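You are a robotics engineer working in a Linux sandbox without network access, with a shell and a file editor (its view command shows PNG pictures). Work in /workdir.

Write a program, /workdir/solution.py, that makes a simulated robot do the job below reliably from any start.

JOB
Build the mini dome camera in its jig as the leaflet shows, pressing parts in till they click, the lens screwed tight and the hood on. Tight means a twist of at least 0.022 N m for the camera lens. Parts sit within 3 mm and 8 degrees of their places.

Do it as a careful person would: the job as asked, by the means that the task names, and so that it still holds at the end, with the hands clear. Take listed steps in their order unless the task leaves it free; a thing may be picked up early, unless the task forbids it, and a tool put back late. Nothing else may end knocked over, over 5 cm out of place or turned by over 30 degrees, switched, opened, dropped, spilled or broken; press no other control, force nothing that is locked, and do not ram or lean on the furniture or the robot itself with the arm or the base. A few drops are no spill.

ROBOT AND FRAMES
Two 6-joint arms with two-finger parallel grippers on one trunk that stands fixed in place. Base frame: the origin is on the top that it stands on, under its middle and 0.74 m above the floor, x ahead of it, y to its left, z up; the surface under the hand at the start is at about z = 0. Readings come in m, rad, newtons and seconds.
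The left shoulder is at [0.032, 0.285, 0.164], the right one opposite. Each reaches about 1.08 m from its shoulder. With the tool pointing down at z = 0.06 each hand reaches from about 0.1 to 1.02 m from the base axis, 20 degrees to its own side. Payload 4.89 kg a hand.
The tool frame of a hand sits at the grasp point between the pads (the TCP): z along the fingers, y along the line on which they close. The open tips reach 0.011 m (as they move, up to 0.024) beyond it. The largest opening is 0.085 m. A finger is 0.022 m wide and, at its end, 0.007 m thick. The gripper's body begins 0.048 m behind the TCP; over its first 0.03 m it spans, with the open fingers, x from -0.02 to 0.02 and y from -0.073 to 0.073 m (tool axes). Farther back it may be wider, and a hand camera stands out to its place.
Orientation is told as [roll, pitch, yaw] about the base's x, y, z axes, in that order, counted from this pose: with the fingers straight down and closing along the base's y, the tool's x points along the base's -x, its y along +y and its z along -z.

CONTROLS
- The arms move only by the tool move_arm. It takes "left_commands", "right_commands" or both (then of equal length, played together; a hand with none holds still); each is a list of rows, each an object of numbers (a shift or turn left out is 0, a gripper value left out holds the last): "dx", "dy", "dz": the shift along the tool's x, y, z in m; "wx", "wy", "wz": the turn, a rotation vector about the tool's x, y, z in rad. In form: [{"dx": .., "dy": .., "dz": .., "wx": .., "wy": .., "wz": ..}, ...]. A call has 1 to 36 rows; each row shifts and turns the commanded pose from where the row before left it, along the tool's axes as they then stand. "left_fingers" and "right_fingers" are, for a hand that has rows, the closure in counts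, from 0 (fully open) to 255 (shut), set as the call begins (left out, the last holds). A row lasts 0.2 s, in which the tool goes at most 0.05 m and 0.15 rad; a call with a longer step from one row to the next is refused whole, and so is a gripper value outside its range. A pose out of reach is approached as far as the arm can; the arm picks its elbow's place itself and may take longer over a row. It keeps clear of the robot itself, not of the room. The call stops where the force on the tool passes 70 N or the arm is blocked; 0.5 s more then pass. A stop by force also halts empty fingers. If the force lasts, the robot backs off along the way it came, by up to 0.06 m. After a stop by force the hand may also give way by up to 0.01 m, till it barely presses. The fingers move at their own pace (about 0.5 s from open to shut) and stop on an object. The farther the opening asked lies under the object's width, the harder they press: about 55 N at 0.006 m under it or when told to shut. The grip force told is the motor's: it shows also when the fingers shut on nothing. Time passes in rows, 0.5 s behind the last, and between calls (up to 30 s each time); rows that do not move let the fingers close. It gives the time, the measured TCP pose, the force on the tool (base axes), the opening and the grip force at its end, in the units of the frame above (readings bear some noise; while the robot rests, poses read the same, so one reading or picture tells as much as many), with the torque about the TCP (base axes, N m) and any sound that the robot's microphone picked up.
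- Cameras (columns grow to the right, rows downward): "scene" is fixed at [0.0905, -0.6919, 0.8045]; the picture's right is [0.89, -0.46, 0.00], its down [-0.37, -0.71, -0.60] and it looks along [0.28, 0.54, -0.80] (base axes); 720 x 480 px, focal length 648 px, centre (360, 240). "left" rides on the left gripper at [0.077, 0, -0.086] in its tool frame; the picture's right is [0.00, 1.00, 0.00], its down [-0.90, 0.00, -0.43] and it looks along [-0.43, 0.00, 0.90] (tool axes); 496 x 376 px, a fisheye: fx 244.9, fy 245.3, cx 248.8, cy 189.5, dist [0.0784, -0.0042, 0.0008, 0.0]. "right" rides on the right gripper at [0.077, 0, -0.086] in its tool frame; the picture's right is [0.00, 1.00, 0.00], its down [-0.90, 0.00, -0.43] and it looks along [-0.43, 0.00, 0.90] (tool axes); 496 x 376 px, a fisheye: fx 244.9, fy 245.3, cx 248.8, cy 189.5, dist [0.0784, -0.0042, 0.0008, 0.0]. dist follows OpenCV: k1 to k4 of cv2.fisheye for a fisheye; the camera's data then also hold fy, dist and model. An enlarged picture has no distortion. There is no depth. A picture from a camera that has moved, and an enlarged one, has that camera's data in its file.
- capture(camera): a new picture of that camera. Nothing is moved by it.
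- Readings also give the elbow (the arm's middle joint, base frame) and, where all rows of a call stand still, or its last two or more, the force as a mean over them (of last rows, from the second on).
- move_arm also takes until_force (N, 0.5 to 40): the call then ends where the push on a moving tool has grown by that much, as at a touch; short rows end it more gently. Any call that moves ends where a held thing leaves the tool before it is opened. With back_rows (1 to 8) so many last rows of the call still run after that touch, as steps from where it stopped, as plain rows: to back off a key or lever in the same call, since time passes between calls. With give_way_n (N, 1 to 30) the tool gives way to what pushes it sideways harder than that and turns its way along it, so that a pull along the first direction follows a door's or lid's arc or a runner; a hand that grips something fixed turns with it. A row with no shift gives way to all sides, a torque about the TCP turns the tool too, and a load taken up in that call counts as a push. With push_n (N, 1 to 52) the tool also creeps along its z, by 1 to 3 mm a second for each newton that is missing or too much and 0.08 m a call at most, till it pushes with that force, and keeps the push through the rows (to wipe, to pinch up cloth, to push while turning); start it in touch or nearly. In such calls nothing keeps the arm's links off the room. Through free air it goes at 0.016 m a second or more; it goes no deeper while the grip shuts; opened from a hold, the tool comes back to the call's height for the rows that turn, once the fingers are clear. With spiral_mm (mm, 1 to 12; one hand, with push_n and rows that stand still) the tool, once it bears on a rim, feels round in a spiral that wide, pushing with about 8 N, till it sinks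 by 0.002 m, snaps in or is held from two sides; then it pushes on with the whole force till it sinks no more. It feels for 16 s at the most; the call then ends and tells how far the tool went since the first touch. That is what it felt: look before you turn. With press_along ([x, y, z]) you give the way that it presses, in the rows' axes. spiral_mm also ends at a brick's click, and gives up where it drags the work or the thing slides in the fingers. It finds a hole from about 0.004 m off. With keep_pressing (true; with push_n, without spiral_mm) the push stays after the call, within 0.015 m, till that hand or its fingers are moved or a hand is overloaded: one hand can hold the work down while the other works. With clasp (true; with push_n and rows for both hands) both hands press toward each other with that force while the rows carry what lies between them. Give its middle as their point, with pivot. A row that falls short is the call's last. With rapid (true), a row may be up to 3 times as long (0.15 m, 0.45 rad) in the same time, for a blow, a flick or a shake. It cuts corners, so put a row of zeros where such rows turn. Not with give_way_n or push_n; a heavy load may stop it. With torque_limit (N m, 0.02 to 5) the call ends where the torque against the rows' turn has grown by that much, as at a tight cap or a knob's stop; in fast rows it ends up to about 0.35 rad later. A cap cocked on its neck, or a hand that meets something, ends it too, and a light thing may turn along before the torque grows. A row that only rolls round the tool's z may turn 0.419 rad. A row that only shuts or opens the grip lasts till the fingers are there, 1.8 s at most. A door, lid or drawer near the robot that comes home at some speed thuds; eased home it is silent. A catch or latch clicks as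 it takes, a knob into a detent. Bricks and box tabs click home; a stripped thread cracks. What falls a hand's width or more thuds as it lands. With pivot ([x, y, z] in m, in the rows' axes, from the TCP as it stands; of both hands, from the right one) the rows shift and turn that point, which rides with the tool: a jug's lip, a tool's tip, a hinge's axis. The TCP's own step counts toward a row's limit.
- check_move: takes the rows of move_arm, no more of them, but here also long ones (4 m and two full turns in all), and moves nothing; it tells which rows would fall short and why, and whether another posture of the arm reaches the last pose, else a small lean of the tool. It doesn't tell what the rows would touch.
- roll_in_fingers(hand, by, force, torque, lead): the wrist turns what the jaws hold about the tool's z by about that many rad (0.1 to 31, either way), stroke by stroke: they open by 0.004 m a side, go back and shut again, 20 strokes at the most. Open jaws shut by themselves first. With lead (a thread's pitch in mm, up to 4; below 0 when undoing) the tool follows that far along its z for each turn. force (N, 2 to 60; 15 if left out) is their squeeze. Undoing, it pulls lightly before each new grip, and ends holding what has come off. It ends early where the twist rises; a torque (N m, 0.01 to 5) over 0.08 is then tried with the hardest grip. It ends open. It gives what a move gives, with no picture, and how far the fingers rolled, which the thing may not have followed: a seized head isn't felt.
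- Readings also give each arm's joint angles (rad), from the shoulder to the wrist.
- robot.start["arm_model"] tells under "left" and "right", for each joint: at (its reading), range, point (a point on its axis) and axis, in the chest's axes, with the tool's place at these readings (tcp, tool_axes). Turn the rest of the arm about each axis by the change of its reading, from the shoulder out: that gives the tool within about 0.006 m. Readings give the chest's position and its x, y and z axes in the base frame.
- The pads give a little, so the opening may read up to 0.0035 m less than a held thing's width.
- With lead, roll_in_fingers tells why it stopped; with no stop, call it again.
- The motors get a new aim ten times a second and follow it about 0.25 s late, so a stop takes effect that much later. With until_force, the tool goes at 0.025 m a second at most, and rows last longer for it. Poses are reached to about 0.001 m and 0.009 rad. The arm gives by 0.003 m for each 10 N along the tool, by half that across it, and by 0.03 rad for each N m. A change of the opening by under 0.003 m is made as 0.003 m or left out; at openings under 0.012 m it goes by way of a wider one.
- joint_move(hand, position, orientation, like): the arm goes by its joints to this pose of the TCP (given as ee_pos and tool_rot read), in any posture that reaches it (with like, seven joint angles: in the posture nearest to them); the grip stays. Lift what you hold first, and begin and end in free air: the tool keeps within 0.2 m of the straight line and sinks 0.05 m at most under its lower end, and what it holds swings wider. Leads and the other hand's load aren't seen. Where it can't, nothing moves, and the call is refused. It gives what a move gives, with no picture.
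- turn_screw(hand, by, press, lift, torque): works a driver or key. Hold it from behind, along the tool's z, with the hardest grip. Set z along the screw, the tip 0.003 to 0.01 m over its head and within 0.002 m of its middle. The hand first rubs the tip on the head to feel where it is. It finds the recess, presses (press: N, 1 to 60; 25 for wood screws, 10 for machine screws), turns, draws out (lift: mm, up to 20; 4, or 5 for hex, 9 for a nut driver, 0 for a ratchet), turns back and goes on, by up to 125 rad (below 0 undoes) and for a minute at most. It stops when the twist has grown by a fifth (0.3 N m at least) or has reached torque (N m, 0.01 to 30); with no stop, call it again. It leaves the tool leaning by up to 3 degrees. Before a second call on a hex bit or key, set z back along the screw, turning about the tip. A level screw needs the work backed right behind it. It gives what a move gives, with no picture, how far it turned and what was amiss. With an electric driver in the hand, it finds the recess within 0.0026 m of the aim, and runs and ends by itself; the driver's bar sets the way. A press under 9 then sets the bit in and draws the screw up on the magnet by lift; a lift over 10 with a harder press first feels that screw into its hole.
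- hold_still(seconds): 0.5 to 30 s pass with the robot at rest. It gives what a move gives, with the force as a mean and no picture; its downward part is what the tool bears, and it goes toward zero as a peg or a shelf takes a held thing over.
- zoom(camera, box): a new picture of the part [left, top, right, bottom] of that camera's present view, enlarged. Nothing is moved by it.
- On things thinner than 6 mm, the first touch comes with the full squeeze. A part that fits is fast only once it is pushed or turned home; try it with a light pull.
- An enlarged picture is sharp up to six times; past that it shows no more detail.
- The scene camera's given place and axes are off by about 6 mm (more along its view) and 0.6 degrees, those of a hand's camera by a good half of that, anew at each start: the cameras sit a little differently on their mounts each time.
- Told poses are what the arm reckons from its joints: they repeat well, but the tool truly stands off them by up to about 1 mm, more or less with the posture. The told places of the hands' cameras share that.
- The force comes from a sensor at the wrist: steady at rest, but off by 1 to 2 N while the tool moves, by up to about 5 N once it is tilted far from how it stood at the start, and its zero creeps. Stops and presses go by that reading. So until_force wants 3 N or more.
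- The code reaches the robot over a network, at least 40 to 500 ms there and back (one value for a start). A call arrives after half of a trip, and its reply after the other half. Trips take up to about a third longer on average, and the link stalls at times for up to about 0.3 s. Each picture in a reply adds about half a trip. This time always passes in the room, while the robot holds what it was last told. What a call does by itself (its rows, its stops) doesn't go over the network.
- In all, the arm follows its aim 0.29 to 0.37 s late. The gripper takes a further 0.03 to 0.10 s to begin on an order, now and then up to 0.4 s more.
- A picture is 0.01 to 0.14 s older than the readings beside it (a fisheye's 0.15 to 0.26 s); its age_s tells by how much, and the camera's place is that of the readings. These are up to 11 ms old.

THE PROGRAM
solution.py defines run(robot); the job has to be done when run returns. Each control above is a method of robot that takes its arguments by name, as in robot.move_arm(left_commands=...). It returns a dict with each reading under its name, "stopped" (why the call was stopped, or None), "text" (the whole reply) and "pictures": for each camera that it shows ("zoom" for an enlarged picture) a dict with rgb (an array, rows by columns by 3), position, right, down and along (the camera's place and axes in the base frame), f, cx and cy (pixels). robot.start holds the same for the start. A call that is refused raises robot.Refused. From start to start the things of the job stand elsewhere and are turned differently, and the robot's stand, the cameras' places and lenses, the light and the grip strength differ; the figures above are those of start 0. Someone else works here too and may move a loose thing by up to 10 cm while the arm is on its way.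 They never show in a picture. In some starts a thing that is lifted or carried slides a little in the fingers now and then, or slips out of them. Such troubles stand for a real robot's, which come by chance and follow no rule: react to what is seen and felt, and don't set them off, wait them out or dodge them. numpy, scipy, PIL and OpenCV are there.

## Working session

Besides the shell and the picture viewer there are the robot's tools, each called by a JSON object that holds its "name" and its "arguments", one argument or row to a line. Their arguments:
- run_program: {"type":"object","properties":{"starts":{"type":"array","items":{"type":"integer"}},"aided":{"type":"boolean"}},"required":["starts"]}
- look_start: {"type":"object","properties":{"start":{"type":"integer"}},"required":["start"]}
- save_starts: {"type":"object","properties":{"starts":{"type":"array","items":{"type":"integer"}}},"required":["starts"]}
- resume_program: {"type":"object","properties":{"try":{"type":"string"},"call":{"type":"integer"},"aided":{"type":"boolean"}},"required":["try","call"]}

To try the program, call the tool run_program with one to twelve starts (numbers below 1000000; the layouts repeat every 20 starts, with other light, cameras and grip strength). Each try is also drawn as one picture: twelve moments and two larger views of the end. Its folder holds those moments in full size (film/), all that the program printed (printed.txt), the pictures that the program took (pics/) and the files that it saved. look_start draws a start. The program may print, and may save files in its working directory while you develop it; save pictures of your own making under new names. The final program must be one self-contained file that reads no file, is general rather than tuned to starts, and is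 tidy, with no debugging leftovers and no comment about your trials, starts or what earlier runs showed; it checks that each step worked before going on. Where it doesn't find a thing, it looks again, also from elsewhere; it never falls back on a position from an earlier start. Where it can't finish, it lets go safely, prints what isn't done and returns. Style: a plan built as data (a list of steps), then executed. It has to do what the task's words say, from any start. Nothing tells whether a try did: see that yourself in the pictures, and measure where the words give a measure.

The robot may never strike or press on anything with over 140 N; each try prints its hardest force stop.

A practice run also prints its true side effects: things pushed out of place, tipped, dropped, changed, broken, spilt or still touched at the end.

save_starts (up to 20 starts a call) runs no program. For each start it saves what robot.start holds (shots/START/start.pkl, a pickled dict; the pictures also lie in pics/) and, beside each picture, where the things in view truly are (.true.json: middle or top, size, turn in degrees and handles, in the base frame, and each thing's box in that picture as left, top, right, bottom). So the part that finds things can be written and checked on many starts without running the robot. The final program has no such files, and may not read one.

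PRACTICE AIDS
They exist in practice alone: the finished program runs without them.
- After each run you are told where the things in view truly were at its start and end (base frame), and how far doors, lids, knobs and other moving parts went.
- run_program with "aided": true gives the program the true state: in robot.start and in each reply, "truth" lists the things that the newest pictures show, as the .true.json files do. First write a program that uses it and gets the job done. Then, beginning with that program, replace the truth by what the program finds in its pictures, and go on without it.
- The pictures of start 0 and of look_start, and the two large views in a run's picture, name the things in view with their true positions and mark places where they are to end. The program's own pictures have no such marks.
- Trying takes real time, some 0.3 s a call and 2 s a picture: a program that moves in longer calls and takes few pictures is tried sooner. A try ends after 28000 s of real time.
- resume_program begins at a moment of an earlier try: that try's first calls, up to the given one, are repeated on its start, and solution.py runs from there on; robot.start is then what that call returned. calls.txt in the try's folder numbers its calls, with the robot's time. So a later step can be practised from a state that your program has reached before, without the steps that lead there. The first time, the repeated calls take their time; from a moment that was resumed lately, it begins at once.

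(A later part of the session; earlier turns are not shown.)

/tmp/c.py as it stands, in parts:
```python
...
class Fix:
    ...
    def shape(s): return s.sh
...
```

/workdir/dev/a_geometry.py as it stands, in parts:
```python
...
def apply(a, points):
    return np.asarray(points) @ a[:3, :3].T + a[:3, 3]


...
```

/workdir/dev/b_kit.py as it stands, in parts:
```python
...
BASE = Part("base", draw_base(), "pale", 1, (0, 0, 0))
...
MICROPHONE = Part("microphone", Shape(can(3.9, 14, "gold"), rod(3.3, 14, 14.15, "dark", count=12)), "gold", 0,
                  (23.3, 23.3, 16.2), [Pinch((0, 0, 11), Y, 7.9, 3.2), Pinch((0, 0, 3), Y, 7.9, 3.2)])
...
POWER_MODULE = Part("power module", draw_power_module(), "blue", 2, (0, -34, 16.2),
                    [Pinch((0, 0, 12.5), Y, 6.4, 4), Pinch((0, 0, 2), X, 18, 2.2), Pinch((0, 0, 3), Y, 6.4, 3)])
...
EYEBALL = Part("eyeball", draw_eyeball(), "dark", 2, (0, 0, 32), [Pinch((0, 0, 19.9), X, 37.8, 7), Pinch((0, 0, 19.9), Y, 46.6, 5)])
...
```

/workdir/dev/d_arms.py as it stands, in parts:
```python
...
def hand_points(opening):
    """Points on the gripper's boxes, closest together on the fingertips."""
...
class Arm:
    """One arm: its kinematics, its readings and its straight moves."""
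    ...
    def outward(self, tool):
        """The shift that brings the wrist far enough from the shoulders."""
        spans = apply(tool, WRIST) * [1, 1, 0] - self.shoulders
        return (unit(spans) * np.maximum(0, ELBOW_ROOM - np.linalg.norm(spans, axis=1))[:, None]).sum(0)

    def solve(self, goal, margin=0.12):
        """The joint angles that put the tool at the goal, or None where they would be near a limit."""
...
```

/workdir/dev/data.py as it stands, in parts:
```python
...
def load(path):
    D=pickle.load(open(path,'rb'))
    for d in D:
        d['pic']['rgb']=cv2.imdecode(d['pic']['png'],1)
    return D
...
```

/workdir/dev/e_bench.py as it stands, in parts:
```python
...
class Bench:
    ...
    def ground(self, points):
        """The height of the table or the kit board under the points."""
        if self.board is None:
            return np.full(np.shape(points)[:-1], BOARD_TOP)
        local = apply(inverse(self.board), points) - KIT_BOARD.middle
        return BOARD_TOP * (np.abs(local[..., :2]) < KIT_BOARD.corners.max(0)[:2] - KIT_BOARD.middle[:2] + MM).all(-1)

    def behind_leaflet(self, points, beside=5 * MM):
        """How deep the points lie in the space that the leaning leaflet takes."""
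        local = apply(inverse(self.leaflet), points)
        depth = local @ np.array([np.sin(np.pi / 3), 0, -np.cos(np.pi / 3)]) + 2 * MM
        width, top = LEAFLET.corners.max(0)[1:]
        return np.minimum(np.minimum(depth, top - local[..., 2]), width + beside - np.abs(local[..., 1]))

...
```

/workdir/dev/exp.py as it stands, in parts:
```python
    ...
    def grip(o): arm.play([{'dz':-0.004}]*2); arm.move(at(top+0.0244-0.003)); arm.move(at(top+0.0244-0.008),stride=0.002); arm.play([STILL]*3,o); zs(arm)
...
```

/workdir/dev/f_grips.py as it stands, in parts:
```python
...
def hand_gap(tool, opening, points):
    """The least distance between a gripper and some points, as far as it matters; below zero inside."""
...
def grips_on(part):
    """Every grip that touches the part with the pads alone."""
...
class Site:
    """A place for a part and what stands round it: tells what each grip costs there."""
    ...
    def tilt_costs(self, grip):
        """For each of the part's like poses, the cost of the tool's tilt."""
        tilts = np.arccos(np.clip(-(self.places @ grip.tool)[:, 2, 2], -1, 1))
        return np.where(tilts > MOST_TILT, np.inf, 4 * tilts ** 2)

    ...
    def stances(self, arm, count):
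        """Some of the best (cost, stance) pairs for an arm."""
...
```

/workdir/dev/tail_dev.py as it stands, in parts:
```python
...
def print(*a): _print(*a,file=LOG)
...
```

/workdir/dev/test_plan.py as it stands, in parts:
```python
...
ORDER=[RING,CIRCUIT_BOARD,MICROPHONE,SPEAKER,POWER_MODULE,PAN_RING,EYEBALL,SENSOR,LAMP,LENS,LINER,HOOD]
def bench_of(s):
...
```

```bash
cd /workdir/dev; cat f_grips.py g_job.py
```

```text
# ---------------------------------------------------------------- choosing grips

ROOM = 5 * MM         # clearance beyond this brings nothing
MOST_TILT = 0.8       # of the tool, from straight down


@dataclass(frozen=True, eq=False)
class Grip:
    """The tool's pose in a part's frame, the width between the pads, and how second-rate the hold is."""
    tool: np.ndarray
    width: float
    cost: float = 0.0

    @property
    def openings(self):
        """Holding, and let go."""
        return self.width, min(WIDE_OPEN, max(self.width + 8 * MM, 14 * MM))


@dataclass(frozen=True, eq=False)
class Stance:
    """An arm with a grip on a part that has a pose."""
    arm: Arm
    grip: Grip
    place: np.ndarray

    @property
    def tool(self):
        return self.place @ self.grip.tool


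def hand_gap(tool, opening, points):
    """The least distance between a gripper and some points, as far as it matters; below zero inside."""
    local, least = apply(inverse(tool), points), ROOM
    for boxes in np.split(hand_boxes(opening), [6]):
        near = local
        for axis, low, high in zip(range(3), boxes.min((0, 1)) - ROOM, boxes.max((0, 1)) + ROOM):
            near = near[(near[:, axis] > low) & (near[:, axis] < high)]
        beyond = np.abs(near[:, None] - boxes.mean(1)) - np.ptp(boxes, axis=1) / 2
        beyond = beyond[beyond.max(2) < ROOM]
        least = (np.linalg.norm(np.maximum(beyond, 0), axis=1) + np.minimum(beyond.max(1), 0)).min(initial=least)
    return least


def squeeze_cost(gap):
    return np.inf if gap < 0.7 * MM else 1.5 * (1 - min(gap, ROOM) / ROOM) ** 2


def strain(arm, tool):
    """The cost of a pose for an arm; infinite out of its reach."""
    joints = None if arm.outward(tool).any() else arm.solve(tool)
    if joints is None:
        return np.inf
    across = max(0.0, -arm.sign * tool[1, 3])
    return 0.03 * joints[5] ** 2 + 6 * across ** 2


def cheapest(options, finish, patience=np.inf):
    """Of (cost, option) pairs, the one that costs least with what finish(option) -> (cost, result) adds.

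    patience limits how many more options are tried once one works.
    """
    winner = np.inf, None
    for cost, option in sorted(options, key=lambda entry: entry[0]):
        if cost + 0.05 >= winner[0] or patience < 0:
            break
        extra, result = finish(option)
        if cost + extra < winner[0]:
            winner = cost + extra, result
        patience -= winner[0] < np.inf
    return winner


@cache
def grips_on(part):
    """Every grip that touches the part with the pads alone."""
    grips = []
    for rank, pinch in enumerate(part.pinches):
        width = pinch.width * MM
        cloud = part.cloud[::1 + len(part.cloud) // 3000]
        first = -Z if abs(pinch.closing[2]) < 0.5 else unit(np.cross(pinch.closing, Y))
        for degrees in (*range(0, 360, 15), 7, -7, 83, -83, 97, -97):
            along = turn(np.radians(degrees) * pinch.closing) @ first
            for closing, aside, shallow in product((pinch.closing, -pinch.closing), (0, -8, 8), (0, 1.2)):
                axes = np.transpose([np.cross(closing, along), closing, along])
                offset = [aside * MM, 0, (pinch.depth - shallow) * MM - tip_length(width)]
                tool = pose(np.array(pinch.middle) * MM + axes @ offset, axes)
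                if hand_gap(tool, width + 1.5 * MM, cloud) > 0:
                    grips.append(Grip(tool, width, 0.5 * rank + 0.05 * abs(aside) + 0.7 * shallow))
    return grips


class Site:
    """A place for a part and what stands round it: tells what each grip costs there."""

    def __init__(self, bench, part, place):
        self.bench, self.part, self.known = bench, part, {}
        self.places = place @ np.array(part.spins(16 if abs(place[2, 2]) > 0.99 else 48))
        points = bench.points(without=[part])
        aside = np.linalg.norm(points[:, :2] - place[:2, 3], axis=1) - part.shape.radius
        sparse = (aside < 25 * MM) | (np.arange(len(points)) % 4 == 0)
        self.obstacles = points[sparse & (aside < 0.07 + 1.5 * np.maximum(0, points[:, 2] - place[2, 3]))]

    def crowding(self, tool, openings):
        """The cost of how near the hand comes to things; infinite where it would touch one."""
        gap = ROOM
        for opening in openings:
            points = apply(tool, hand_points(opening))
            if (points[:, 2] - self.bench.ground(points)).min() < 0.5 * MM:
                return np.inf
            obstacles = self.obstacles[self.obstacles[:, 2] > points[:, 2].min() - ROOM]
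            gap = min(gap, -self.bench.behind_leaflet(points).max() - 4 * MM, hand_gap(tool, opening, obstacles))
        return squeeze_cost(gap)

    def tilt_costs(self, grip):
        """For each of the part's like poses, the cost of the tool's tilt."""
        tilts = np.arccos(np.clip(-(self.places @ grip.tool)[:, 2, 2], -1, 1))
        return np.where(tilts > MOST_TILT, np.inf, 4 * tilts ** 2)

    def stance(self, arm, grip):
        """The cost and the best of the stances that the part's symmetry allows with a grip."""
        if grip not in self.known:
            self.known[grip] = [(cost + self.crowding(place @ grip.tool, grip.openings), place)
                                for cost, place in zip(self.tilt_costs(grip), self.places) if cost < np.inf]
        return cheapest([(cost + 0.03 * (1 + (place @ grip.tool)[0, 0]), place) for cost, place in self.known[grip]],
                        lambda place: (strain(arm, place @ grip.tool), Stance(arm, grip, place)), patience=3)

    def stances(self, arm, count):
        """Some of the best (cost, stance) pairs for an arm."""
        found = []
        for grip in sorted(grips_on(self.part), key=lambda grip: grip.cost + self.tilt_costs(grip).min()):
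            if len(found) < count:
                cost, stance = self.stance(arm, grip)
                found += [(grip.cost + cost, stance)] if stance else []
        return found


def direct(start, end, arms):
    """The stances in which one arm takes a part at one site and sets it at another, or None."""
    def finish(option):
        arm, grip, tilts = option
        cost, take = start.stance(arm, grip)
        more, put = end.stance(arm, grip) if take else (np.inf, None)
        return cost + more - tilts, [take, put]

    tilts = [(grip, start.tilt_costs(grip).min() + end.tilt_costs(grip).min()) for grip in grips_on(start.part)]
    return cheapest([(grip.cost + tilt, (arm, grip, tilt)) for grip, tilt in tilts for arm in arms], finish, patience=60)[1]


def meeting(site, giver, taker):
    """The cost, and the stances in which a part goes from the grip of one stance to that of another, above a site."""
    give, take = giver.grip, taker.grip

    def finish(turned):
        other = turned @ take.tool
        gap = min(min(hand_gap(give.tool, mine, apply(other, hand_points(theirs))),
                      hand_gap(other, theirs, apply(give.tool, hand_points(mine))))
                  for mine, theirs in zip(give.openings, take.openings[::-1]))
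        if squeeze_cost(gap) == np.inf:
            return np.inf, None
        down = unit(give.tool[:3, 2] + other[:3, 2])
        across = giver.arm.sign * unit(other[:3, 2] - give.tool[:3, 2])
        upright = np.array([np.cross(across, -down), across, -down])

        def locate(place):
            pair = [Stance(giver.arm, give, place), Stance(taker.arm, take, place @ turned)]
            return sum(strain(each.arm, each.tool) + site.crowding(each.tool, each.grip.openings) for each in pair), pair

        cost, pair = cheapest([(0.4 * abs(yaw) + 3 * z, pose(site.places[0][:3, 3] + z * Z, turn(yaw * Z) @ upright))
                               for yaw in (0, -0.5, 0.5) for z in (0.14, 0.22)], locate)
        return cost + squeeze_cost(gap), pair

    options = []
    for turned in site.part.spins(8):
        other = turned @ take.tool
        spread = angle_between(give.tool[:3, 2], other[:3, 2])
        if 1.2 < spread < 2.6:
            options.append((0.5 * abs(give.tool[:3, 1] @ other[:3, 1]) + (spread - np.pi / 2) ** 2, turned))
    return cheapest(options, finish)


def handed_over(start, end, arms):
    """The stances in which one arm takes a part and gives it, and the other receives it and sets it, or None."""
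    between, options = Site(start.bench, start.part, pose([0.38, 0, 0])), []

    def finish(option):
        cost, pair = meeting(between, *option)
        return cost, pair and [option[0], *pair, option[1]]

    for giver, taker in (arms, arms[::-1]):
        options += [(cost + more, (take, put))
                    for (cost, take), (more, put) in product(start.stances(giver, 40), end.stances(taker, 16))]
    return cheapest(options, finish, patience=150)[1]


def route(bench, part, end, arms):
    sites = Site(bench, part, bench.places[part]), Site(bench, part, end)
    return direct(*sites, arms) or handed_over(*sites, arms)


# ---------------------------------------------------------------- handling parts

CLEAR = 0.11          # hands and what they hold travel above this height
STAND_OFF = 0.085     # a hand looks from this far back before it takes a part


class Setback(Exception):
    """A step went wrong and has to be begun again."""


def backed(tool, by):
    return tool @ pose(-by * Z)


class Hands:
    """Looks, reaches, takes and passes on."""

    def __init__(self, robot):
        readings = dict(robot.start)
        self.arms = [Arm(robot, readings, side) for side in ("left", "right")]
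        self.bench = Bench()
        self.planner = Planner(self.bench, self.arms)

    def other(self, arm):
        return self.arms[arm is self.arms[0]]

    def travel(self, arm, goal, opening=None):
        """Goes up, across and down, over the parts and clear of the leaflet and the shoulders."""
        points = hand_points(round(arm.opening, 2))
        if arm.part:
            points = np.vstack([points, apply(arm.hold, arm.part.shape.corners)])
        for height in np.arange(CLEAR, 0.35, 0.04):
            ends = [shifted(end, max(0.0, height - apply(end, points)[:, 2].min()) * Z) for end in (arm.tool, goal)]
            way = arm.way([*ends, goal])
            way[1:-1] = [shifted(tool, arm.outward(tool)) for tool in way[1:-1]]
            if self.bench.leaflet is None or all(self.bench.behind_leaflet(apply(tool, points)).max() < -4 * MM for tool in way):
                break
        if not arm.follow(way, opening=opening):
            raise Setback(f"the {arm.side} arm didn't get through")

    def park(self, arm):
        spot = tool_down([0.6, 0.35 * np.sign(arm.points[0, 1]), 0.5])
        if distance(arm.tool, spot) > 0.02:
            self.travel(arm, spot)

    def lead(self, arm):
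        """Gives one arm the bench to itself."""
        self.park(self.other(arm))

    def overview(self, arm, rows, x=0.42):
        self.lead(arm)
        views = []
        for y in rows:
            self.travel(arm, tool_down([x, y, 0.36]), WIDE_OPEN)
            views += [arm.look([x + ahead, y, 0], 0.135) for ahead in (-0.17, 0.03)]
        return views

    def set_up(self):
        """Finds the base and the parts, and learns how each hand's camera sits."""
        views = {}
        for arm, rows in zip(self.arms, ((0.36, 0.15), (-0.48, -0.27, -0.06))):
            views[arm] = self.overview(arm, rows)
            arm.board_colour = board_colour([view.rgb for view in views[arm]])
            for view in views[arm]:
                view.board_colour = arm.board_colour
        everything = sum(views.values(), [])
        base, merit = self.bench.find_base(everything)
        for arm in self.arms[::-1]:
            base = self.calibrate(arm, base)
            for view in views[arm]:
                view.camera = view.told @ arm.mount
        self.bench.places[BASE] = base
        self.bench.find_fixtures(everything)
        for thorough in (False, True):
            for parts in LOOK_ALIKES:
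                self.bench.spot([part for part in parts if part not in self.bench.places], everything, thorough)

    def calibrate(self, arm, base):
        self.lead(arm)
        middle, views = base[:3, 3], []
        level = min(np.arange(-1.5, 1.5, 0.1), key=lambda yaw: abs(arm.solve(tool_down(middle + 0.2 * Z, yaw), 0)[5]))
        for height, yaw, radius in ((0.29, 0, 0.1), (0.117, -2, 0.075), (0.117, 0, 0.075), (0.117, 2, 0.075)):
            self.travel(arm, tool_down(middle + height * Z, level + yaw))
            views.append(arm.look(middle, radius))
        arm.mount, base, support = fit_mount(views, base)
        return base

    def viewpoints(self, arm, point, count=2):
        """Tool poses from which the arm's camera sees a point from different sides."""
        options = []
        for lean, way, yaw in product((0, 0.25, 0.5), circle(1, 0, count=8), np.arange(-2.5, 3, 0.5)):
            tool = backed(pose(point, turn(lean * way) @ tool_down(point, yaw)[:3, :3]), 0.115)
            points = apply(tool, hand_points(WIDE_OPEN))
            if (lean or way[0] == 1) and points[:, 2].min() > 0.095 and self.bench.behind_leaflet(points).max() < -0.015:
                options.append((tool, unit(apply(tool, arm.camera_on_tool[:3, 3]) - point)))
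        chosen = []
        for _ in range(count):
            costs = [(abs(angle_between(sight, Z) - 0.5) + 0.1 * tool[0, 0] + 0.2 * angle_between(tool[:3, 2], -Z)
                      + sum(2 * max(0.0, 0.8 - angle_between(sight, before)) for _, before in chosen), (tool, sight))
                     for tool, sight in options]
            best_view = cheapest(costs, lambda option: (self.planner.strain(arm, option[0]), option))[1]
            chosen += [best_view] if best_view else []
        return [tool for tool, _ in chosen]

    def close_views(self, arm, point, radius, count=2):
        self.lead(arm)
        views = []
        for tool in self.viewpoints(arm, point, count):
            self.travel(arm, tool, WIDE_OPEN)
            views.append(arm.look(point, radius))
        return views

    def examine(self, part):
        """Finds a loose part's exact pose."""
        point = apply(self.bench.places[part], part.shape.middle)
        arm = self.arms[int(point[1] < self.bench.places[BASE][1, 3] + 0.02)]
        views = self.close_views(arm, point, part.shape.radius + 0.025)
        place, merit = self.bench.fit(part, views, point, True)
        if merit < FOUND:
            del self.bench.places[part]
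            raise Setback(f"the {part.name} isn't where it was")
        self.bench.places[part] = self.bench.level_off(part, place)

    def close_on(self, stance, part):
        """From just behind a stance, moves in and shuts the fingers on the part."""
        arm, tool = stance.arm, stance.tool
        near = backed(tool, 12 * MM)
        arm.move(near, stride=0.005, until_force=8)
        arm.settle(near)
        arm.move(tool, stride=0.003, until_force=6)
        if distance(arm.tool, tool) > 2.5 * MM:
            raise Setback(f"the fingers met something on their way to the {part.name}")
        arm.play([STILL] * 3, max(0.0, stance.grip.width - 7 * MM))
        if not -4.5 * MM < arm.opening - stance.grip.width < 2 * MM:
            raise Setback(f"the fingers didn't shut on the {part.name} as they should")
        hold = inverse(arm.tool) @ stance.place
        arm.part, arm.hold = part, shifted(hold, (inverse(stance.grip.tool) - hold)[1, 3] * Y)

    def take(self, stance, part):
        arm = stance.arm
        self.lead(arm)
        self.travel(arm, backed(stance.tool, STAND_OFF), stance.grip.openings[1])
        self.close_on(stance, part)
        del self.bench.places[part]
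        arm.move(shifted(arm.tool, 0.04 * Z), stride=0.008)

    def check_hold(self, arm):
        """Looks how the part sits in the fingers; gives the picture."""
        part, tool = arm.part, arm.tool
        view = arm.look(apply(tool @ arm.hold, part.shape.middle), part.shape.radius + 0.02)
        camera, cameras = view.camera, [view.camera]

        def arrange(values):
            return tool @ nudged(arm.hold @ pose(part.shape.middle), values) @ pose(-part.shape.middle), cameras

        values, support = adjust(part.shape, [view], arrange, (1.5 * MM, 0.4 * MM, 0.7 * MM, 0.02, 0.06, 0.02),
                                 (14, 10, 7, 5, 3, 2))
        print("hold", part.name, (values * [1000, 1000, 1000, 57, 57, 57]).round(1), round(support, 2))
        arm.hold = inverse(tool) @ arrange(values)[0]
        return view

    def let_go(self, arm, opening):
        place, part = arm.tool @ arm.hold, arm.part
        arm.play([STILL] * 2, opening)
        arm.part = None
        arm.move(backed(arm.tool, 0.05), stride=0.008)
        return place

    def hand_over(self, give, receive):
        giver, taker, part = give.arm, receive.arm, give.arm.part
        self.travel(giver, give.place @ inverse(giver.hold))
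        self.travel(taker, backed(receive.tool, 0.06), receive.grip.openings[1])
        self.check_hold(giver)
        place = giver.tool @ giver.hold
        view = taker.look(apply(place, part.shape.middle), part.shape.radius + 0.02)
        view.bodies.append(giver.fingers)
        seen, merit = refine(part.shape, place, [view], (MM, MM, MM, 0.02, 0.02, 0.02), 2.5 * MM)
        print("taker sees", ((seen - place)[:3, 3] * 1000).round(1), round(merit, 2))
        self.close_on(Stance(taker, receive.grip, seen @ inverse(give.place) @ receive.place), part)
        self.let_go(giver, give.grip.openings[1])
        self.park(giver)

    def fetch(self, part, end):
        """Gets the part into the hand that can set it at the end; gives the stance in which to do so."""
        self.examine(part)
        route = self.planner.route(part, end)
        if not route:
            raise Setback(f"no grip on the {part.name} is free")
        self.take(route[0], part)
        if len(route) > 2:
            self.hand_over(*route[1:3])
        return route[-1]
```

```bash
cd /workdir/dev; cat tail_dev.py exp_lib.py exp.py test_plan.py tools.py build.py ov.py
```

```text
import pickle,json,os,time
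ALL=[BASE,RING,CIRCUIT_BOARD,MICROPHONE,SPEAKER,POWER_MODULE,PAN_RING,EYEBALL,SENSOR,LAMP,LENS,LINER,HOOD]
NAME={BASE:'mini dome base',RING:'sealing ring',CIRCUIT_BOARD:'round circuit board',MICROPHONE:'microphone',SPEAKER:'speaker',POWER_MODULE:'power module',PAN_RING:'pan ring',EYEBALL:'camera eyeball',SENSOR:'image sensor',LAMP:'infrared lamp ring',LENS:'camera lens',LINER:'dome liner',HOOD:'mini dome hood'}
BY={p.name:p for p in ALL}
LOG=open('log.txt','w',buffering=1); _print=print
def print(*a): _print(*a,file=LOG)
class Spy:
    n=0; truth={}
    def __init__(s,robot): s.r=robot; s.start=robot.start; s.Refused=robot.Refused
    def __getattr__(s,name):
        def f(**k):
            Spy.n+=1; r=getattr(s.r,name)(**k)
            for t in r.get('truth',[]): Spy.truth[t['name']]=t
            if name!='zoom':
                side='left' if 'left_commands' in k or k.get('hand')=='left' else 'right'
                o={a:(np.round(b,3).tolist() if not isinstance(b,(str,bool)) else b) for a,b in k.items() if 'commands' not in a}
                extra=[l for l in r['text'].splitlines() if not l.startswith(('left','right','chest','clock','truth'))]
                extra=' | '.join(extra).replace('the force on the tool changed by as much as was asked; the commanded pose now lies on the row\'s line, as far along as the tool got','touch')
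                o={a.replace(side+'_',''):b for a,b in o.items() if a not in('press_along','hand')}
                print(f"  #{Spy.n} {r['clock']:.0f}s {name[:4]} {side[0]} {len(k.get(side+'_commands',[]))} {o} p{np.round(np.array(r[side+'_ee_pos'])*1000,1).tolist()} F{np.round(r[side+'_contact_force'],1).tolist()} Tz{r[side+'_ft_torque'][2]} w{r[side+'_grip_width']*1000:.1f} g{r[side+'_gripper_force']:.0f}",('|| '+extra) if extra else '')
            return r
        return f
def overlay(view,bodies,gamma=0.7):
    im=(255*(view.rgb/255.)**gamma).astype(np.uint8)
    for k,(s,p) in enumerate(bodies):
        try: pts,pix,nr=view.edges_of(s,p,120,[b for j,b in enumerate(bodies) if j!=k])
        except Exception: continue
        for q in pix: cv2.circle(im,tuple(int(round((a-0.5)*16)) for a in q),12,[(0,255,0),(255,0,255),(255,255,0),(0,255,255)][k%4],-1,cv2.LINE_AA,4)
    return im[::-1,::-1]
PENDING=[]; _look=Arm.look; os.makedirs('ov',exist_ok=True); H=[]
def flush():
    h=H[0]
    while PENDING:
        n,v,tools=PENDING.pop(0)
        bodies=[(a.part.shape,t@a.hold) for a,t in zip(h.arms,tools) if a.part][:1]+[(p.shape,pl) for p,pl in h.bench.places.items() if v.sees(pl[:3,3],-100)]
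        cv2.imwrite(f'ov/{n:04d}.jpg',overlay(v,bodies)[...,::-1],[1,92])
def look(self,*a):
    v=_look(self,*a); PENDING.append((Spy.n,v,[x.tool for x in H[0].arms])); print(f'  #{Spy.n} look {self.side}'); return v
Arm.look=look
def wrap(cls,name):
    f=getattr(cls,name)
    def g(self,*a,**k):
        print(name,*[x.name for x in a if isinstance(x,Part)])
        try: return f(self,*a,**k)
        finally: flush()
    setattr(cls,name,g)
for n_ in('set_up','examine','check_hold'): wrap(Hands,n_)
def save(h,tag):
    b=h.bench
    pickle.dump(dict(n=Spy.n,places={p.name:v for p,v in b.places.items()},fitted=[p.name for p in b.fitted],fix=(b.board,b.leaflet,b.stands),start=h.start0,readings={k:v for k,v in h.arms[0].readings.items() if k!='pictures'},
      arms=[(a.mount,a.board_colour,a.part and a.part.name,a.hold) for a in h.arms]),open(f'ck_{tag}.pkl','wb')); print('CHECKPOINT',tag,Spy.n); _print('ck',tag,Spy.n)
def begin(robot,cls):
    spy=Spy(robot)
    if robot.start['clock']>0:
        ck=pickle.load(open(open('/workdir/dev/resume.txt').read().strip(),'rb')); spy.start=ck['start']; h=cls(spy); b=h.bench; Spy.n=ck['n']
        h.arms[0].readings.update(ck['readings']); h.arms[0].readings.update({k:v for k,v in robot.start.items() if k!='pictures'})
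        b.places={BY[k]:v for k,v in ck['places'].items()}; b.fitted=[BY[k] for k in ck['fitted']]; b.board,b.leaflet,b.stands=ck['fix']
        for a,(m,c,p,ho) in zip(h.arms,ck['arms']): a.mount,a.board_colour,a.part,a.hold=m,c,p and BY[p],ho
    else: h=cls(spy)
    h.start0=dict(spy.start); H.append(h); return h
def truth(h,*parts):
    for p in parts:
        t=Spy.truth.get(NAME[p])
        if t: print('   truth',p.name,((np.array(t['centre'])-h.bench.places[BASE][:3,3])*1000).round(1),'z',(np.array(t['foot_top_z'])*1000-8).round(1),'yaw',t.get('yaw'),'tilt',t.get('tilt'))
def hover(h,part,lift):
    seat=h.bench.places[BASE]@part.seat
    st=h.fetch(part,seat@pose([0,0,0.009*(part is RING)])); arm=st.arm
    seat=st.place@pose([0,0,-0.009*(part is RING)])
    h.travel(arm,shifted(seat,lift*MM*Z)@inverse(arm.hold)); h.check_hold(arm)
    g=shifted(seat,lift*MM*Z)@inverse(arm.hold); arm.settle(g)
    return st,seat
def where(h,arm,seat):
    d=inverse(seat)@arm.tool@arm.hold; print('   held off',(d[:3,3]*1000).round(1),np.degrees(turn_between(np.eye(4),d)).round(1)); return d[2,3]
def inspect(h,arm,part,seat,count=2):
    h.bench.places[part]=seat
    vs=h.close_views(arm,apply(seat,part.shape.middle),max(0.04,part.shape.radius+0.012),count)
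    pl,m=match(part.shape,[seat],lattice(3*MM,0.5*MM,np.arange(-4,10)*MM),vs,RESTING,h.bench.bodies([part]))
    d=inverse(seat)@pl; print('   seen off',part.name,(d[:3,3]*1000).round(1),np.degrees(turn_between(np.eye(4),d)).round(1),round(m,2)); truth(h,part)
    h.bench.places[part]=pl; flush(); h.bench.places[part]=seat; h.bench.fitted.append(part)
def generic(h,part,entry):
    st,seat=hover(h,part,entry+5); arm=st.arm; save(h,'held_'+part.name.split()[0]); where(h,arm,seat)
    arm.move(shifted(seat,-1*MM*Z)@inverse(arm.hold),stride=0.002,until_force=5); z=where(h,arm,seat)
    along=(arm.tool[:3,:3].T@-Z).tolist()
    if z>2.5*MM: arm.play([STILL]*5,push_n=15,spiral_mm=3,press_along=along)
    else: arm.play([STILL]*10,push_n=15,press_along=along)
    where(h,arm,seat)
    if 'snap' not in arm.readings['text']: arm.play([STILL]*10,push_n=35,press_along=along); where(h,arm,seat)
    h.let_go(arm,st.grip.openings[1]); inspect(h,arm,part,seat); save(h,'done_'+part.name.split()[0])
def yaws(): print('   yaws',[Spy.truth[NAME[p]].get('yaw') for p in(BASE,PAN_RING,EYEBALL,SENSOR,LENS)])
def tz(arm,n=5):
    v=[]
    for _ in range(n): arm.call('hold_still',seconds=0.5); v.append(arm.reading('ft_torque')[2])
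    print('   TZ',np.round(np.mean(v),3),v); return np.mean(v)
def zs(arm): print('   Z',{p.name[:5]:(round(Spy.truth[NAME[p]]['foot_top_z'][0]*1000-8),round(Spy.truth[NAME[p]]['centre'][2]*1000-8),Spy.truth[NAME[p]].get('tilt')) for p in(BASE,PAN_RING,EYEBALL,SENSOR,LAMP,LENS)})
def run(robot):
    h=begin(robot,Hands); arm=next(a for a in h.arms if a.part); seat=h.bench.places[BASE]@LENS.seat; arm.part=None
    t0=tool_down([0.296,-0.0696,0],arm.reading('tool_rot')[2]); top=seat[2,3]+(15.6+2.2)*MM
    def at(z,yaw=0): return pose([*t0[:2,3],z],t0[:3,:3])@spin(yaw)
    def grip(o): arm.play([{'dz':-0.004}]*2); arm.move(at(top+0.0244-0.003)); arm.move(at(top+0.0244-0.008),stride=0.002); arm.play([STILL]*3,o); zs(arm)
    def pull():
        grip(0.012); print('PULL'); z0=arm.tool[2,3]
        for k in range(14):
            r=arm.play([{'dz':-0.0012}]+[STILL]*3)
            if 'heard' in r['text'] or arm.tool[2,3]>z0+0.002: break
        zs(arm); arm.play([STILL]*3,0.025); zs(arm)
    def press(n):
        grip(0.0); print('PRESS')
        arm.play([STILL]*10,push_n=n); zs(arm)
        arm.play([STILL]*3,0.025); zs(arm)
    def turn_(a):
        grip(0.012); arm.play([{'wz':0.1*np.sign(a)}]*int(abs(a)*10)+[STILL]*2,push_n=8); yaws(); arm.play([STILL]*3,0.025); zs(arm)
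    turn_(-2); press(20); pull(); turn_(-3); turn_(-3); press(20); pull()
from tools import *
import os
ORDER=[RING,CIRCUIT_BOARD,MICROPHONE,SPEAKER,POWER_MODULE,PAN_RING,EYEBALL,SENSOR,LAMP,LENS,LINER,HOOD]
def bench_of(s):
    f=f'/tmp/bench{s}.pkl'
    if not os.path.exists(f):
        D=prep(s); S=[d['v'] for d in D if d['tag']=='survey']; b=Bench(); base,m=b.find_base(S)
        b.places[BASE]=refine(BASE.shape,base,[d['v'] for d in D if d['tag']=='calib'],LEVEL,4*MM)[0]; b.find_fixtures(S)
        for p in ORDER:
            ds=[d for d in D if d['tag']==NAME[p]]
            t=(ds[-1] if ds else D[-1])['truth'][NAME[p]]
            b.places[p]=b.fit(p,[d['v'] for d in ds] if len(ds)>1 else S,np.array(t['centre']),True)[0]
        pickle.dump(({p.name:v for p,v in b.places.items()},b.board,b.leaflet,b.stands),open(f,'wb'))
    pl,bo,le,st=pickle.load(open(f,'rb')); b=Bench(); b.board,b.leaflet,b.stands=bo,le,st
    b.places={p:pl[p.name] for p in [BASE]+ORDER}
    for p in ORDER: b.places[p]=b.level_off(p,b.places[p])
    return b
def say(st):
    t=st.tool; g=st.grip
    return f"{st.arm.side[0]} w{g.width*1000:.0f} c{g.cost:.1f} t{np.degrees(angle_between(t[:3,2],-Z)):.0f}"
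if __name__=='__main__':
  for s in map(int,sys.argv[1:]):
    b=bench_of(s); rd=pickle.load(open(f'../shots/{s%20}/start.pkl','rb')); arms=[Arm(None,rd,h) for h in('left','right')]
    out=f'{s}: '
    for p in ORDER:
        t0=time.time(); end=b.places[BASE]@p.seat@pose([0,0,0.0096*(p is RING)]); on=[o.name for o in b.lying_on(p)]
        r=route(b,p,end,arms)
        out+=f"{p.name.split()[-1]}{on or ''} {time.time()-t0:.0f}s [{' > '.join(map(say,r)) if r else 'NONE'}] "
        b.places[p]=b.places[BASE]@p.seat; b.fitted.append(p)
    print(out,flush=True)
import sys,json,glob,pickle,time
for _f in sorted(glob.glob('/workdir/dev/[a-z]_*.py')):
    exec(compile(open(_f).read(),_f,'exec'))
from data import *
def overlay(view,bodies,scale=1,gamma=0.7,count=260,crop=None):
    im=(255*(view.rgb/255.)**gamma).astype(np.uint8)
    im=cv2.resize(im,None,fx=scale,fy=scale,interpolation=cv2.INTER_CUBIC)
    allp=[]
    for k,(s,p) in enumerate(bodies):
        pts,pix,nr=view.edges_of(s,p,count,[b for j,b in enumerate(bodies) if j!=k]); allp.append(pix)
        for q in pix: cv2.circle(im,tuple(int(round((a*scale-0.5)*16)) for a in q),10,[(0,255,0),(255,0,255),(255,255,0),(0,255,255)][k%4],-1,cv2.LINE_AA,4)
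    if crop and len(allp[0]):
        lo,hi=allp[0].min(0),allp[0].max(0); c=(lo+hi)/2*scale; h=int(max(hi-lo)*scale*crop/2)+6
        im=cv2.getRectSubPix(im,(2*h,2*h),tuple(map(float,c)))
    return im[::-1,::-1]
NAME={BASE:'mini dome base',RING:'sealing ring',CIRCUIT_BOARD:'round circuit board',MICROPHONE:'microphone',SPEAKER:'speaker',POWER_MODULE:'power module',PAN_RING:'pan ring',EYEBALL:'camera eyeball',SENSOR:'image sensor',LAMP:'infrared lamp ring',LENS:'camera lens',LINER:'dome liner',HOOD:'mini dome hood'}
def fingers(tool,opening):
    return [(Shape(*(block(*(h-l)[:2],l[2],h[2],'dark',(l+h)[:2]/2) for l,h in hand_boxes(opening)[:6]/MM)),tool)]
def prep(s):
    MO=pickle.load(open('/workdir/dev/mounts008.pkl','rb'))
    D=load(f'/workdir/runs/008_start{s}/data.pkl')
    ref={h:board_colour([d['pic']['rgb'] for d in D if d['hand']==h and d['tag']=='survey']) for h in('left','right')}
    for d in D: d['v']=View(d['pic'],MO[s][d['hand']],fingers(d['tool'],d['opening']),ref[d['hand']])
    return D
def run_pics(run):
    d=glob.glob(f'/workdir/runs/{run}*')[0]; out=[]
    for f in sorted(glob.glob(d+'/pics/*_zoom.png')):
        j=json.load(open(f[:-3]+'json')); j['rgb']=cv2.imread(f)[...,::-1]; out.append(j)
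    return out
import sys,glob
src=''.join(open(f).read() for f in sorted(glob.glob('/workdir/dev/[a-z]_*.py')))
for t in sys.argv[1:]: src+='\n\n'+open('/workdir/dev/'+t).read()
open('/workdir/solution.py','w').write(src); compile(src,'s','exec'); print(len(src.splitlines()),'lines')
import sys,cv2,glob,numpy as np
run=glob.glob(f'/workdir/runs/{sys.argv[1]}*')[0]; size=int(sys.argv[2]); ims=[]
for n in sys.argv[3:]:
    f=f'{run}/ov/{int(n):04d}.jpg' if n[0]!='r' else glob.glob(f'{run}/pics/*{int(n[1:]):03d}_zoom.png')[0]
    im=cv2.imread(f)
    if n[0]=='r': im=(255*(im[::-1,::-1]/255.)**0.7).astype(np.uint8)
    im=cv2.resize(im,(size,size),interpolation=cv2.INTER_AREA); cv2.putText(im,n,(4,16),0,0.5,(0,0,255),1); ims.append(im)
cols=min(len(ims),max(1,1500//size))
while len(ims)%cols: ims.append(0*ims[0])
cv2.imwrite('/tmp/o.png',np.vstack([np.hstack(ims[i:i+cols]) for i in range(0,len(ims),cols)]))
```

```bash
cd /workdir/dev; export OMP_NUM_THREADS=1 OPENBLAS_NUM_THREADS=1; cat > /tmp/dbg.py <<'E'
import sys; sys.path.insert(0,'/workdir/dev')
from test_plan import *
from collections import Counter
for s,p in ((103,MICROPHONE),(106,MICROPHONE),(110,MICROPHONE),(110,POWER_MODULE),(112,POWER_MODULE),(112,EYEBALL)):
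    b=bench_of(s); rd=pickle.load(open(f'../shots/{s%20}/start.pkl','rb')); arms=[Arm(None,rd,h) for h in('left','right')]
    for q in ORDER[:ORDER.index(p)]: b.places[q]=b.places[BASE]@q.seat; b.fitted.append(q)
    pl=b.places[p]; c=apply(pl,p.shape.middle)
    print(s,p.name,'mid',(c*1000).round(1),'z axis',pl[:3,2].round(2),'y',pl[:3,1].round(2),'ground',b.ground(c))
    near=sorted((np.linalg.norm((apply(v,q.cloud)-c)[:,:2],axis=1).min().round(3),q.name) for q,v in b.places.items() if q is not p)[:3]
    print('   near',near,'stands',np.linalg.norm((b.stands-c)[:,:2],axis=1).min().round(3),'leaflet',b.behind_leaflet(c).round(3))
    st=Site(b,p,pl); en=Site(b,p,b.places[BASE]@p.seat)
    for a in arms:
        S=st.stances(a,400); E=en.stances(a,400)
        print('   ',a.side,len(S),Counter((round(x.grip.width*1000,1),round(x.grip.cost,1),tuple(apply(x.grip.tool,[0,0,0.02]).round(3)[2:]*1000)) for c,x in S).most_common(5),len(E))
E
python3 /tmp/dbg.py
```

```text
103 microphone mid [262.5  11.1  11.9] z axis [ 0.96 -0.3   0.  ] y [0.3  0.96 0.  ] ground 0.008
   near [(np.float64(0.024), 'power module'), (np.float64(0.077), 'base'), (np.float64(0.083), 'sealing ring')] stands 0.009 leaflet -0.188
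    left 0 [] 80
    right 0 [] 80
106 microphone mid [385.1 202.5   3.9] z axis [0.98 0.21 0.  ] y [-0.21  0.98 -0.  ] ground 0.0
   near [(np.float64(0.12), 'power module'), (np.float64(0.183), 'speaker'), (np.float64(0.278), 'hood')] stands 0.058 leaflet -0.157
    left 0 [] 80
    right 0 [] 80
110 microphone mid [389.2 247.1   3.9] z axis [-1.    0.06  0.  ] y [-0.06 -1.    0.  ] ground 0.0
   near [(np.float64(0.126), 'power module'), (np.float64(0.217), 'speaker'), (np.float64(0.286), 'pan ring')] stands 0.054 leaflet -0.098
    left 0 [] 80
    right 0 [] 80
110 power module mid [299.5 146.8  11.2] z axis [-0.61 -0.79  0.  ] y [0. 0. 1.] ground 0.008
   near [(np.float64(0.154), 'pan ring'), (np.float64(0.217), 'base'), (np.float64(0.223), 'sealing ring')] stands 0.016 leaflet -0.157
    left 0 [] 72
    right 0 [] 68
112 power module mid [ 251.7 -322.    11.2] z axis [-0.13  0.99 -0.  ] y [0. 0. 1.] ground 0.008
   near [(np.float64(0.086), 'lamp ring'), (np.float64(0.097), 'base'), (np.float64(0.103), 'sealing ring')] stands 0.041 leaflet -0.203
    left 0 [] 68
    right 0 [] 68
112 eyeball mid [ 398.8 -556.3   15.4] z axis [-0.24 -0.73  0.64] y [ 0.68 -0.6  -0.43] ground 0.0
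   near [(np.float64(0.079), 'liner'), (np.float64(0.176), 'image sensor'), (np.float64(0.196), 'lamp ring')] stands 0.201 leaflet -0.226
    left 0 [] 108
    right 48 [((46.6, 0.5, (np.float64(17.0),)), 4), ((46.6, 0.9, (np.float64(23.0),)), 4), ((46.6, 0.9, (np.float64(12.0),)), 4), ((46.6, 1.3, (np.float64(18.0),)), 4), ((46.6, 1.7, (np.float64(24.0),)), 4)] 108
```

```bash
cd /workdir/dev; export OMP_NUM_THREADS=1 OPENBLAS_NUM_THREADS=1; cat > /tmp/dbg2.py <<'E'
import sys; sys.path.insert(0,'/workdir/dev')
from test_plan import *
for s,p in ((106,MICROPHONE),(110,POWER_MODULE),(112,POWER_MODULE),(103,MICROPHONE)):
    b=bench_of(s); rd=pickle.load(open(f'../shots/{s%20}/start.pkl','rb')); arms=[Arm(None,rd,h) for h in('left','right')]
    pl=b.places[p]; st=Site(b,p,pl); print(s,p.name)
    G=sorted(grips_on(p),key=lambda g:g.cost+st.tilt_costs(g).min())
    for g in G[:5]:
        k=st.tilt_costs(g).argmin(); t=st.places[k]@g.tool
        r=[]
        for o in g.openings:
            pts=apply(t,hand_points(o)); r+=[round((pts[:,2]-b.ground(pts)).min()*1000,2),round(b.behind_leaflet(pts).max(),3),round(hand_gap(t,o,st.obstacles)*1000,1)]
        print('  ',round(g.cost,2),st.tilt_costs(g).min().round(3),r,[(a.outward(t).round(3),a.solve(t) is not None) for a in arms])
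E
python3 /tmp/dbg2.py
```

```text
106 microphone
   0.0 0.0 [np.float64(-7.3), np.float64(-0.123), np.float64(5.0), np.float64(-7.15), np.float64(-0.123), np.float64(5.0)] [(array([0., 0., 0.]), True), (array([0., 0., 0.]), True)]
   0.0 0.0 [np.float64(-7.3), np.float64(-0.123), np.float64(5.0), np.float64(-7.15), np.float64(-0.123), np.float64(5.0)] [(array([0., 0., 0.]), True), (array([0., 0., 0.]), True)]
   0.0 0.0 [np.float64(-7.3), np.float64(-0.123), np.float64(5.0), np.float64(-7.15), np.float64(-0.123), np.float64(5.0)] [(array([0., 0., 0.]), True), (array([0., 0., 0.]), True)]
   0.0 0.0 [np.float64(-7.3), np.float64(-0.123), np.float64(5.0), np.float64(-7.15), np.float64(-0.123), np.float64(5.0)] [(array([0., 0., 0.]), True), (array([0., 0., 0.]), True)]
   0.0 0.06 [np.float64(-7.13), np.float64(-0.115), np.float64(5.0), np.float64(-8.46), np.float64(-0.115), np.float64(5.0)] [(array([0., 0., 0.]), True), (array([0., 0., 0.]), True)]
110 power module
   0.9 0.0 [np.float64(1.0), np.float64(-0.128), np.float64(-3.8), np.float64(1.42), np.float64(-0.127), np.float64(-3.4)] [(array([0., 0., 0.]), True), (array([0., 0., 0.]), True)]
   0.9 0.0 [np.float64(1.0), np.float64(-0.128), np.float64(-3.8), np.float64(1.42), np.float64(-0.127), np.float64(-3.4)] [(array([0., 0., 0.]), True), (array([0., 0., 0.]), False)]
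   0.9 0.0 [np.float64(1.0), np.float64(-0.128), np.float64(-3.8), np.float64(1.42), np.float64(-0.127), np.float64(-3.4)] [(array([0., 0., 0.]), True), (array([0., 0., 0.]), False)]
   0.9 0.0 [np.float64(1.0), np.float64(-0.128), np.float64(-3.8), np.float64(1.42), np.float64(-0.127), np.float64(-3.4)] [(array([0., 0., 0.]), True), (array([0., 0., 0.]), True)]
   0.9 0.06 [np.float64(0.65), np.float64(-0.132), np.float64(-2.7), np.float64(1.07), np.float64(-0.129), np.float64(-2.8)] [(array([0., 0., 0.]), True), (array([0., 0., 0.]), True)]
112 power module
   0.9 0.0 [np.float64(1.0), np.float64(-0.177), np.float64(5.0), np.float64(1.42), np.float64(-0.176), np.float64(5.0)] [(array([0.045, 0.019, 0.   ]), True), (array([0.045, 0.019, 0.   ]), False)]
   0.9 0.0 [np.float64(1.0), np.float64(-0.177), np.float64(5.0), np.float64(1.42), np.float64(-0.176), np.float64(5.0)] [(array([0.045, 0.019, 0.   ]), True), (array([0.045, 0.019, 0.   ]), False)]
   0.9 0.0 [np.float64(1.0), np.float64(-0.177), np.float64(5.0), np.float64(1.42), np.float64(-0.176), np.float64(5.0)] [(array([0.045, 0.019, 0.   ]), True), (array([0.045, 0.019, 0.   ]), False)]
   0.9 0.0 [np.float64(1.0), np.float64(-0.177), np.float64(5.0), np.float64(1.42), np.float64(-0.176), np.float64(5.0)] [(array([0.045, 0.019, 0.   ]), True), (array([0.045, 0.019, 0.   ]), False)]
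   0.9 0.06 [np.float64(-1.3), np.float64(-0.174), np.float64(5.0), np.float64(-0.88), np.float64(-0.173), np.float64(5.0)] [(array([0.053, 0.014, 0.   ]), True), (array([0.054, 0.014, 0.   ]), False)]
103 microphone
   0.0 0.0 [np.float64(0.7), np.float64(-0.147), np.float64(-3.0), np.float64(0.85), np.float64(-0.147), np.float64(-3.0)] [(array([0., 0., 0.]), True), (array([0., 0., 0.]), True)]
   0.0 0.0 [np.float64(0.7), np.float64(-0.171), np.float64(-3.0), np.float64(0.85), np.float64(-0.17), np.float64(-3.0)] [(array([0., 0., 0.]), True), (array([0., 0., 0.]), True)]
   0.0 0.0 [np.float64(0.7), np.float64(-0.171), np.float64(-3.0), np.float64(0.85), np.float64(-0.17), np.float64(-3.0)] [(array([0., 0., 0.]), True), (array([0., 0., 0.]), True)]
   0.0 0.0 [np.float64(0.7), np.float64(-0.147), np.float64(-3.0), np.float64(0.85), np.float64(-0.147), np.float64(-3.0)] [(array([0., 0., 0.]), True), (array([0., 0., 0.]), True)]
   0.0 0.06 [np.float64(-0.62), np.float64(-0.131), np.float64(-2.8), np.float64(-0.46), np.float64(-0.131), np.float64(-2.9)] [(array([0., 0., 0.]), True), (array([0., 0., 0.]), True)]
```

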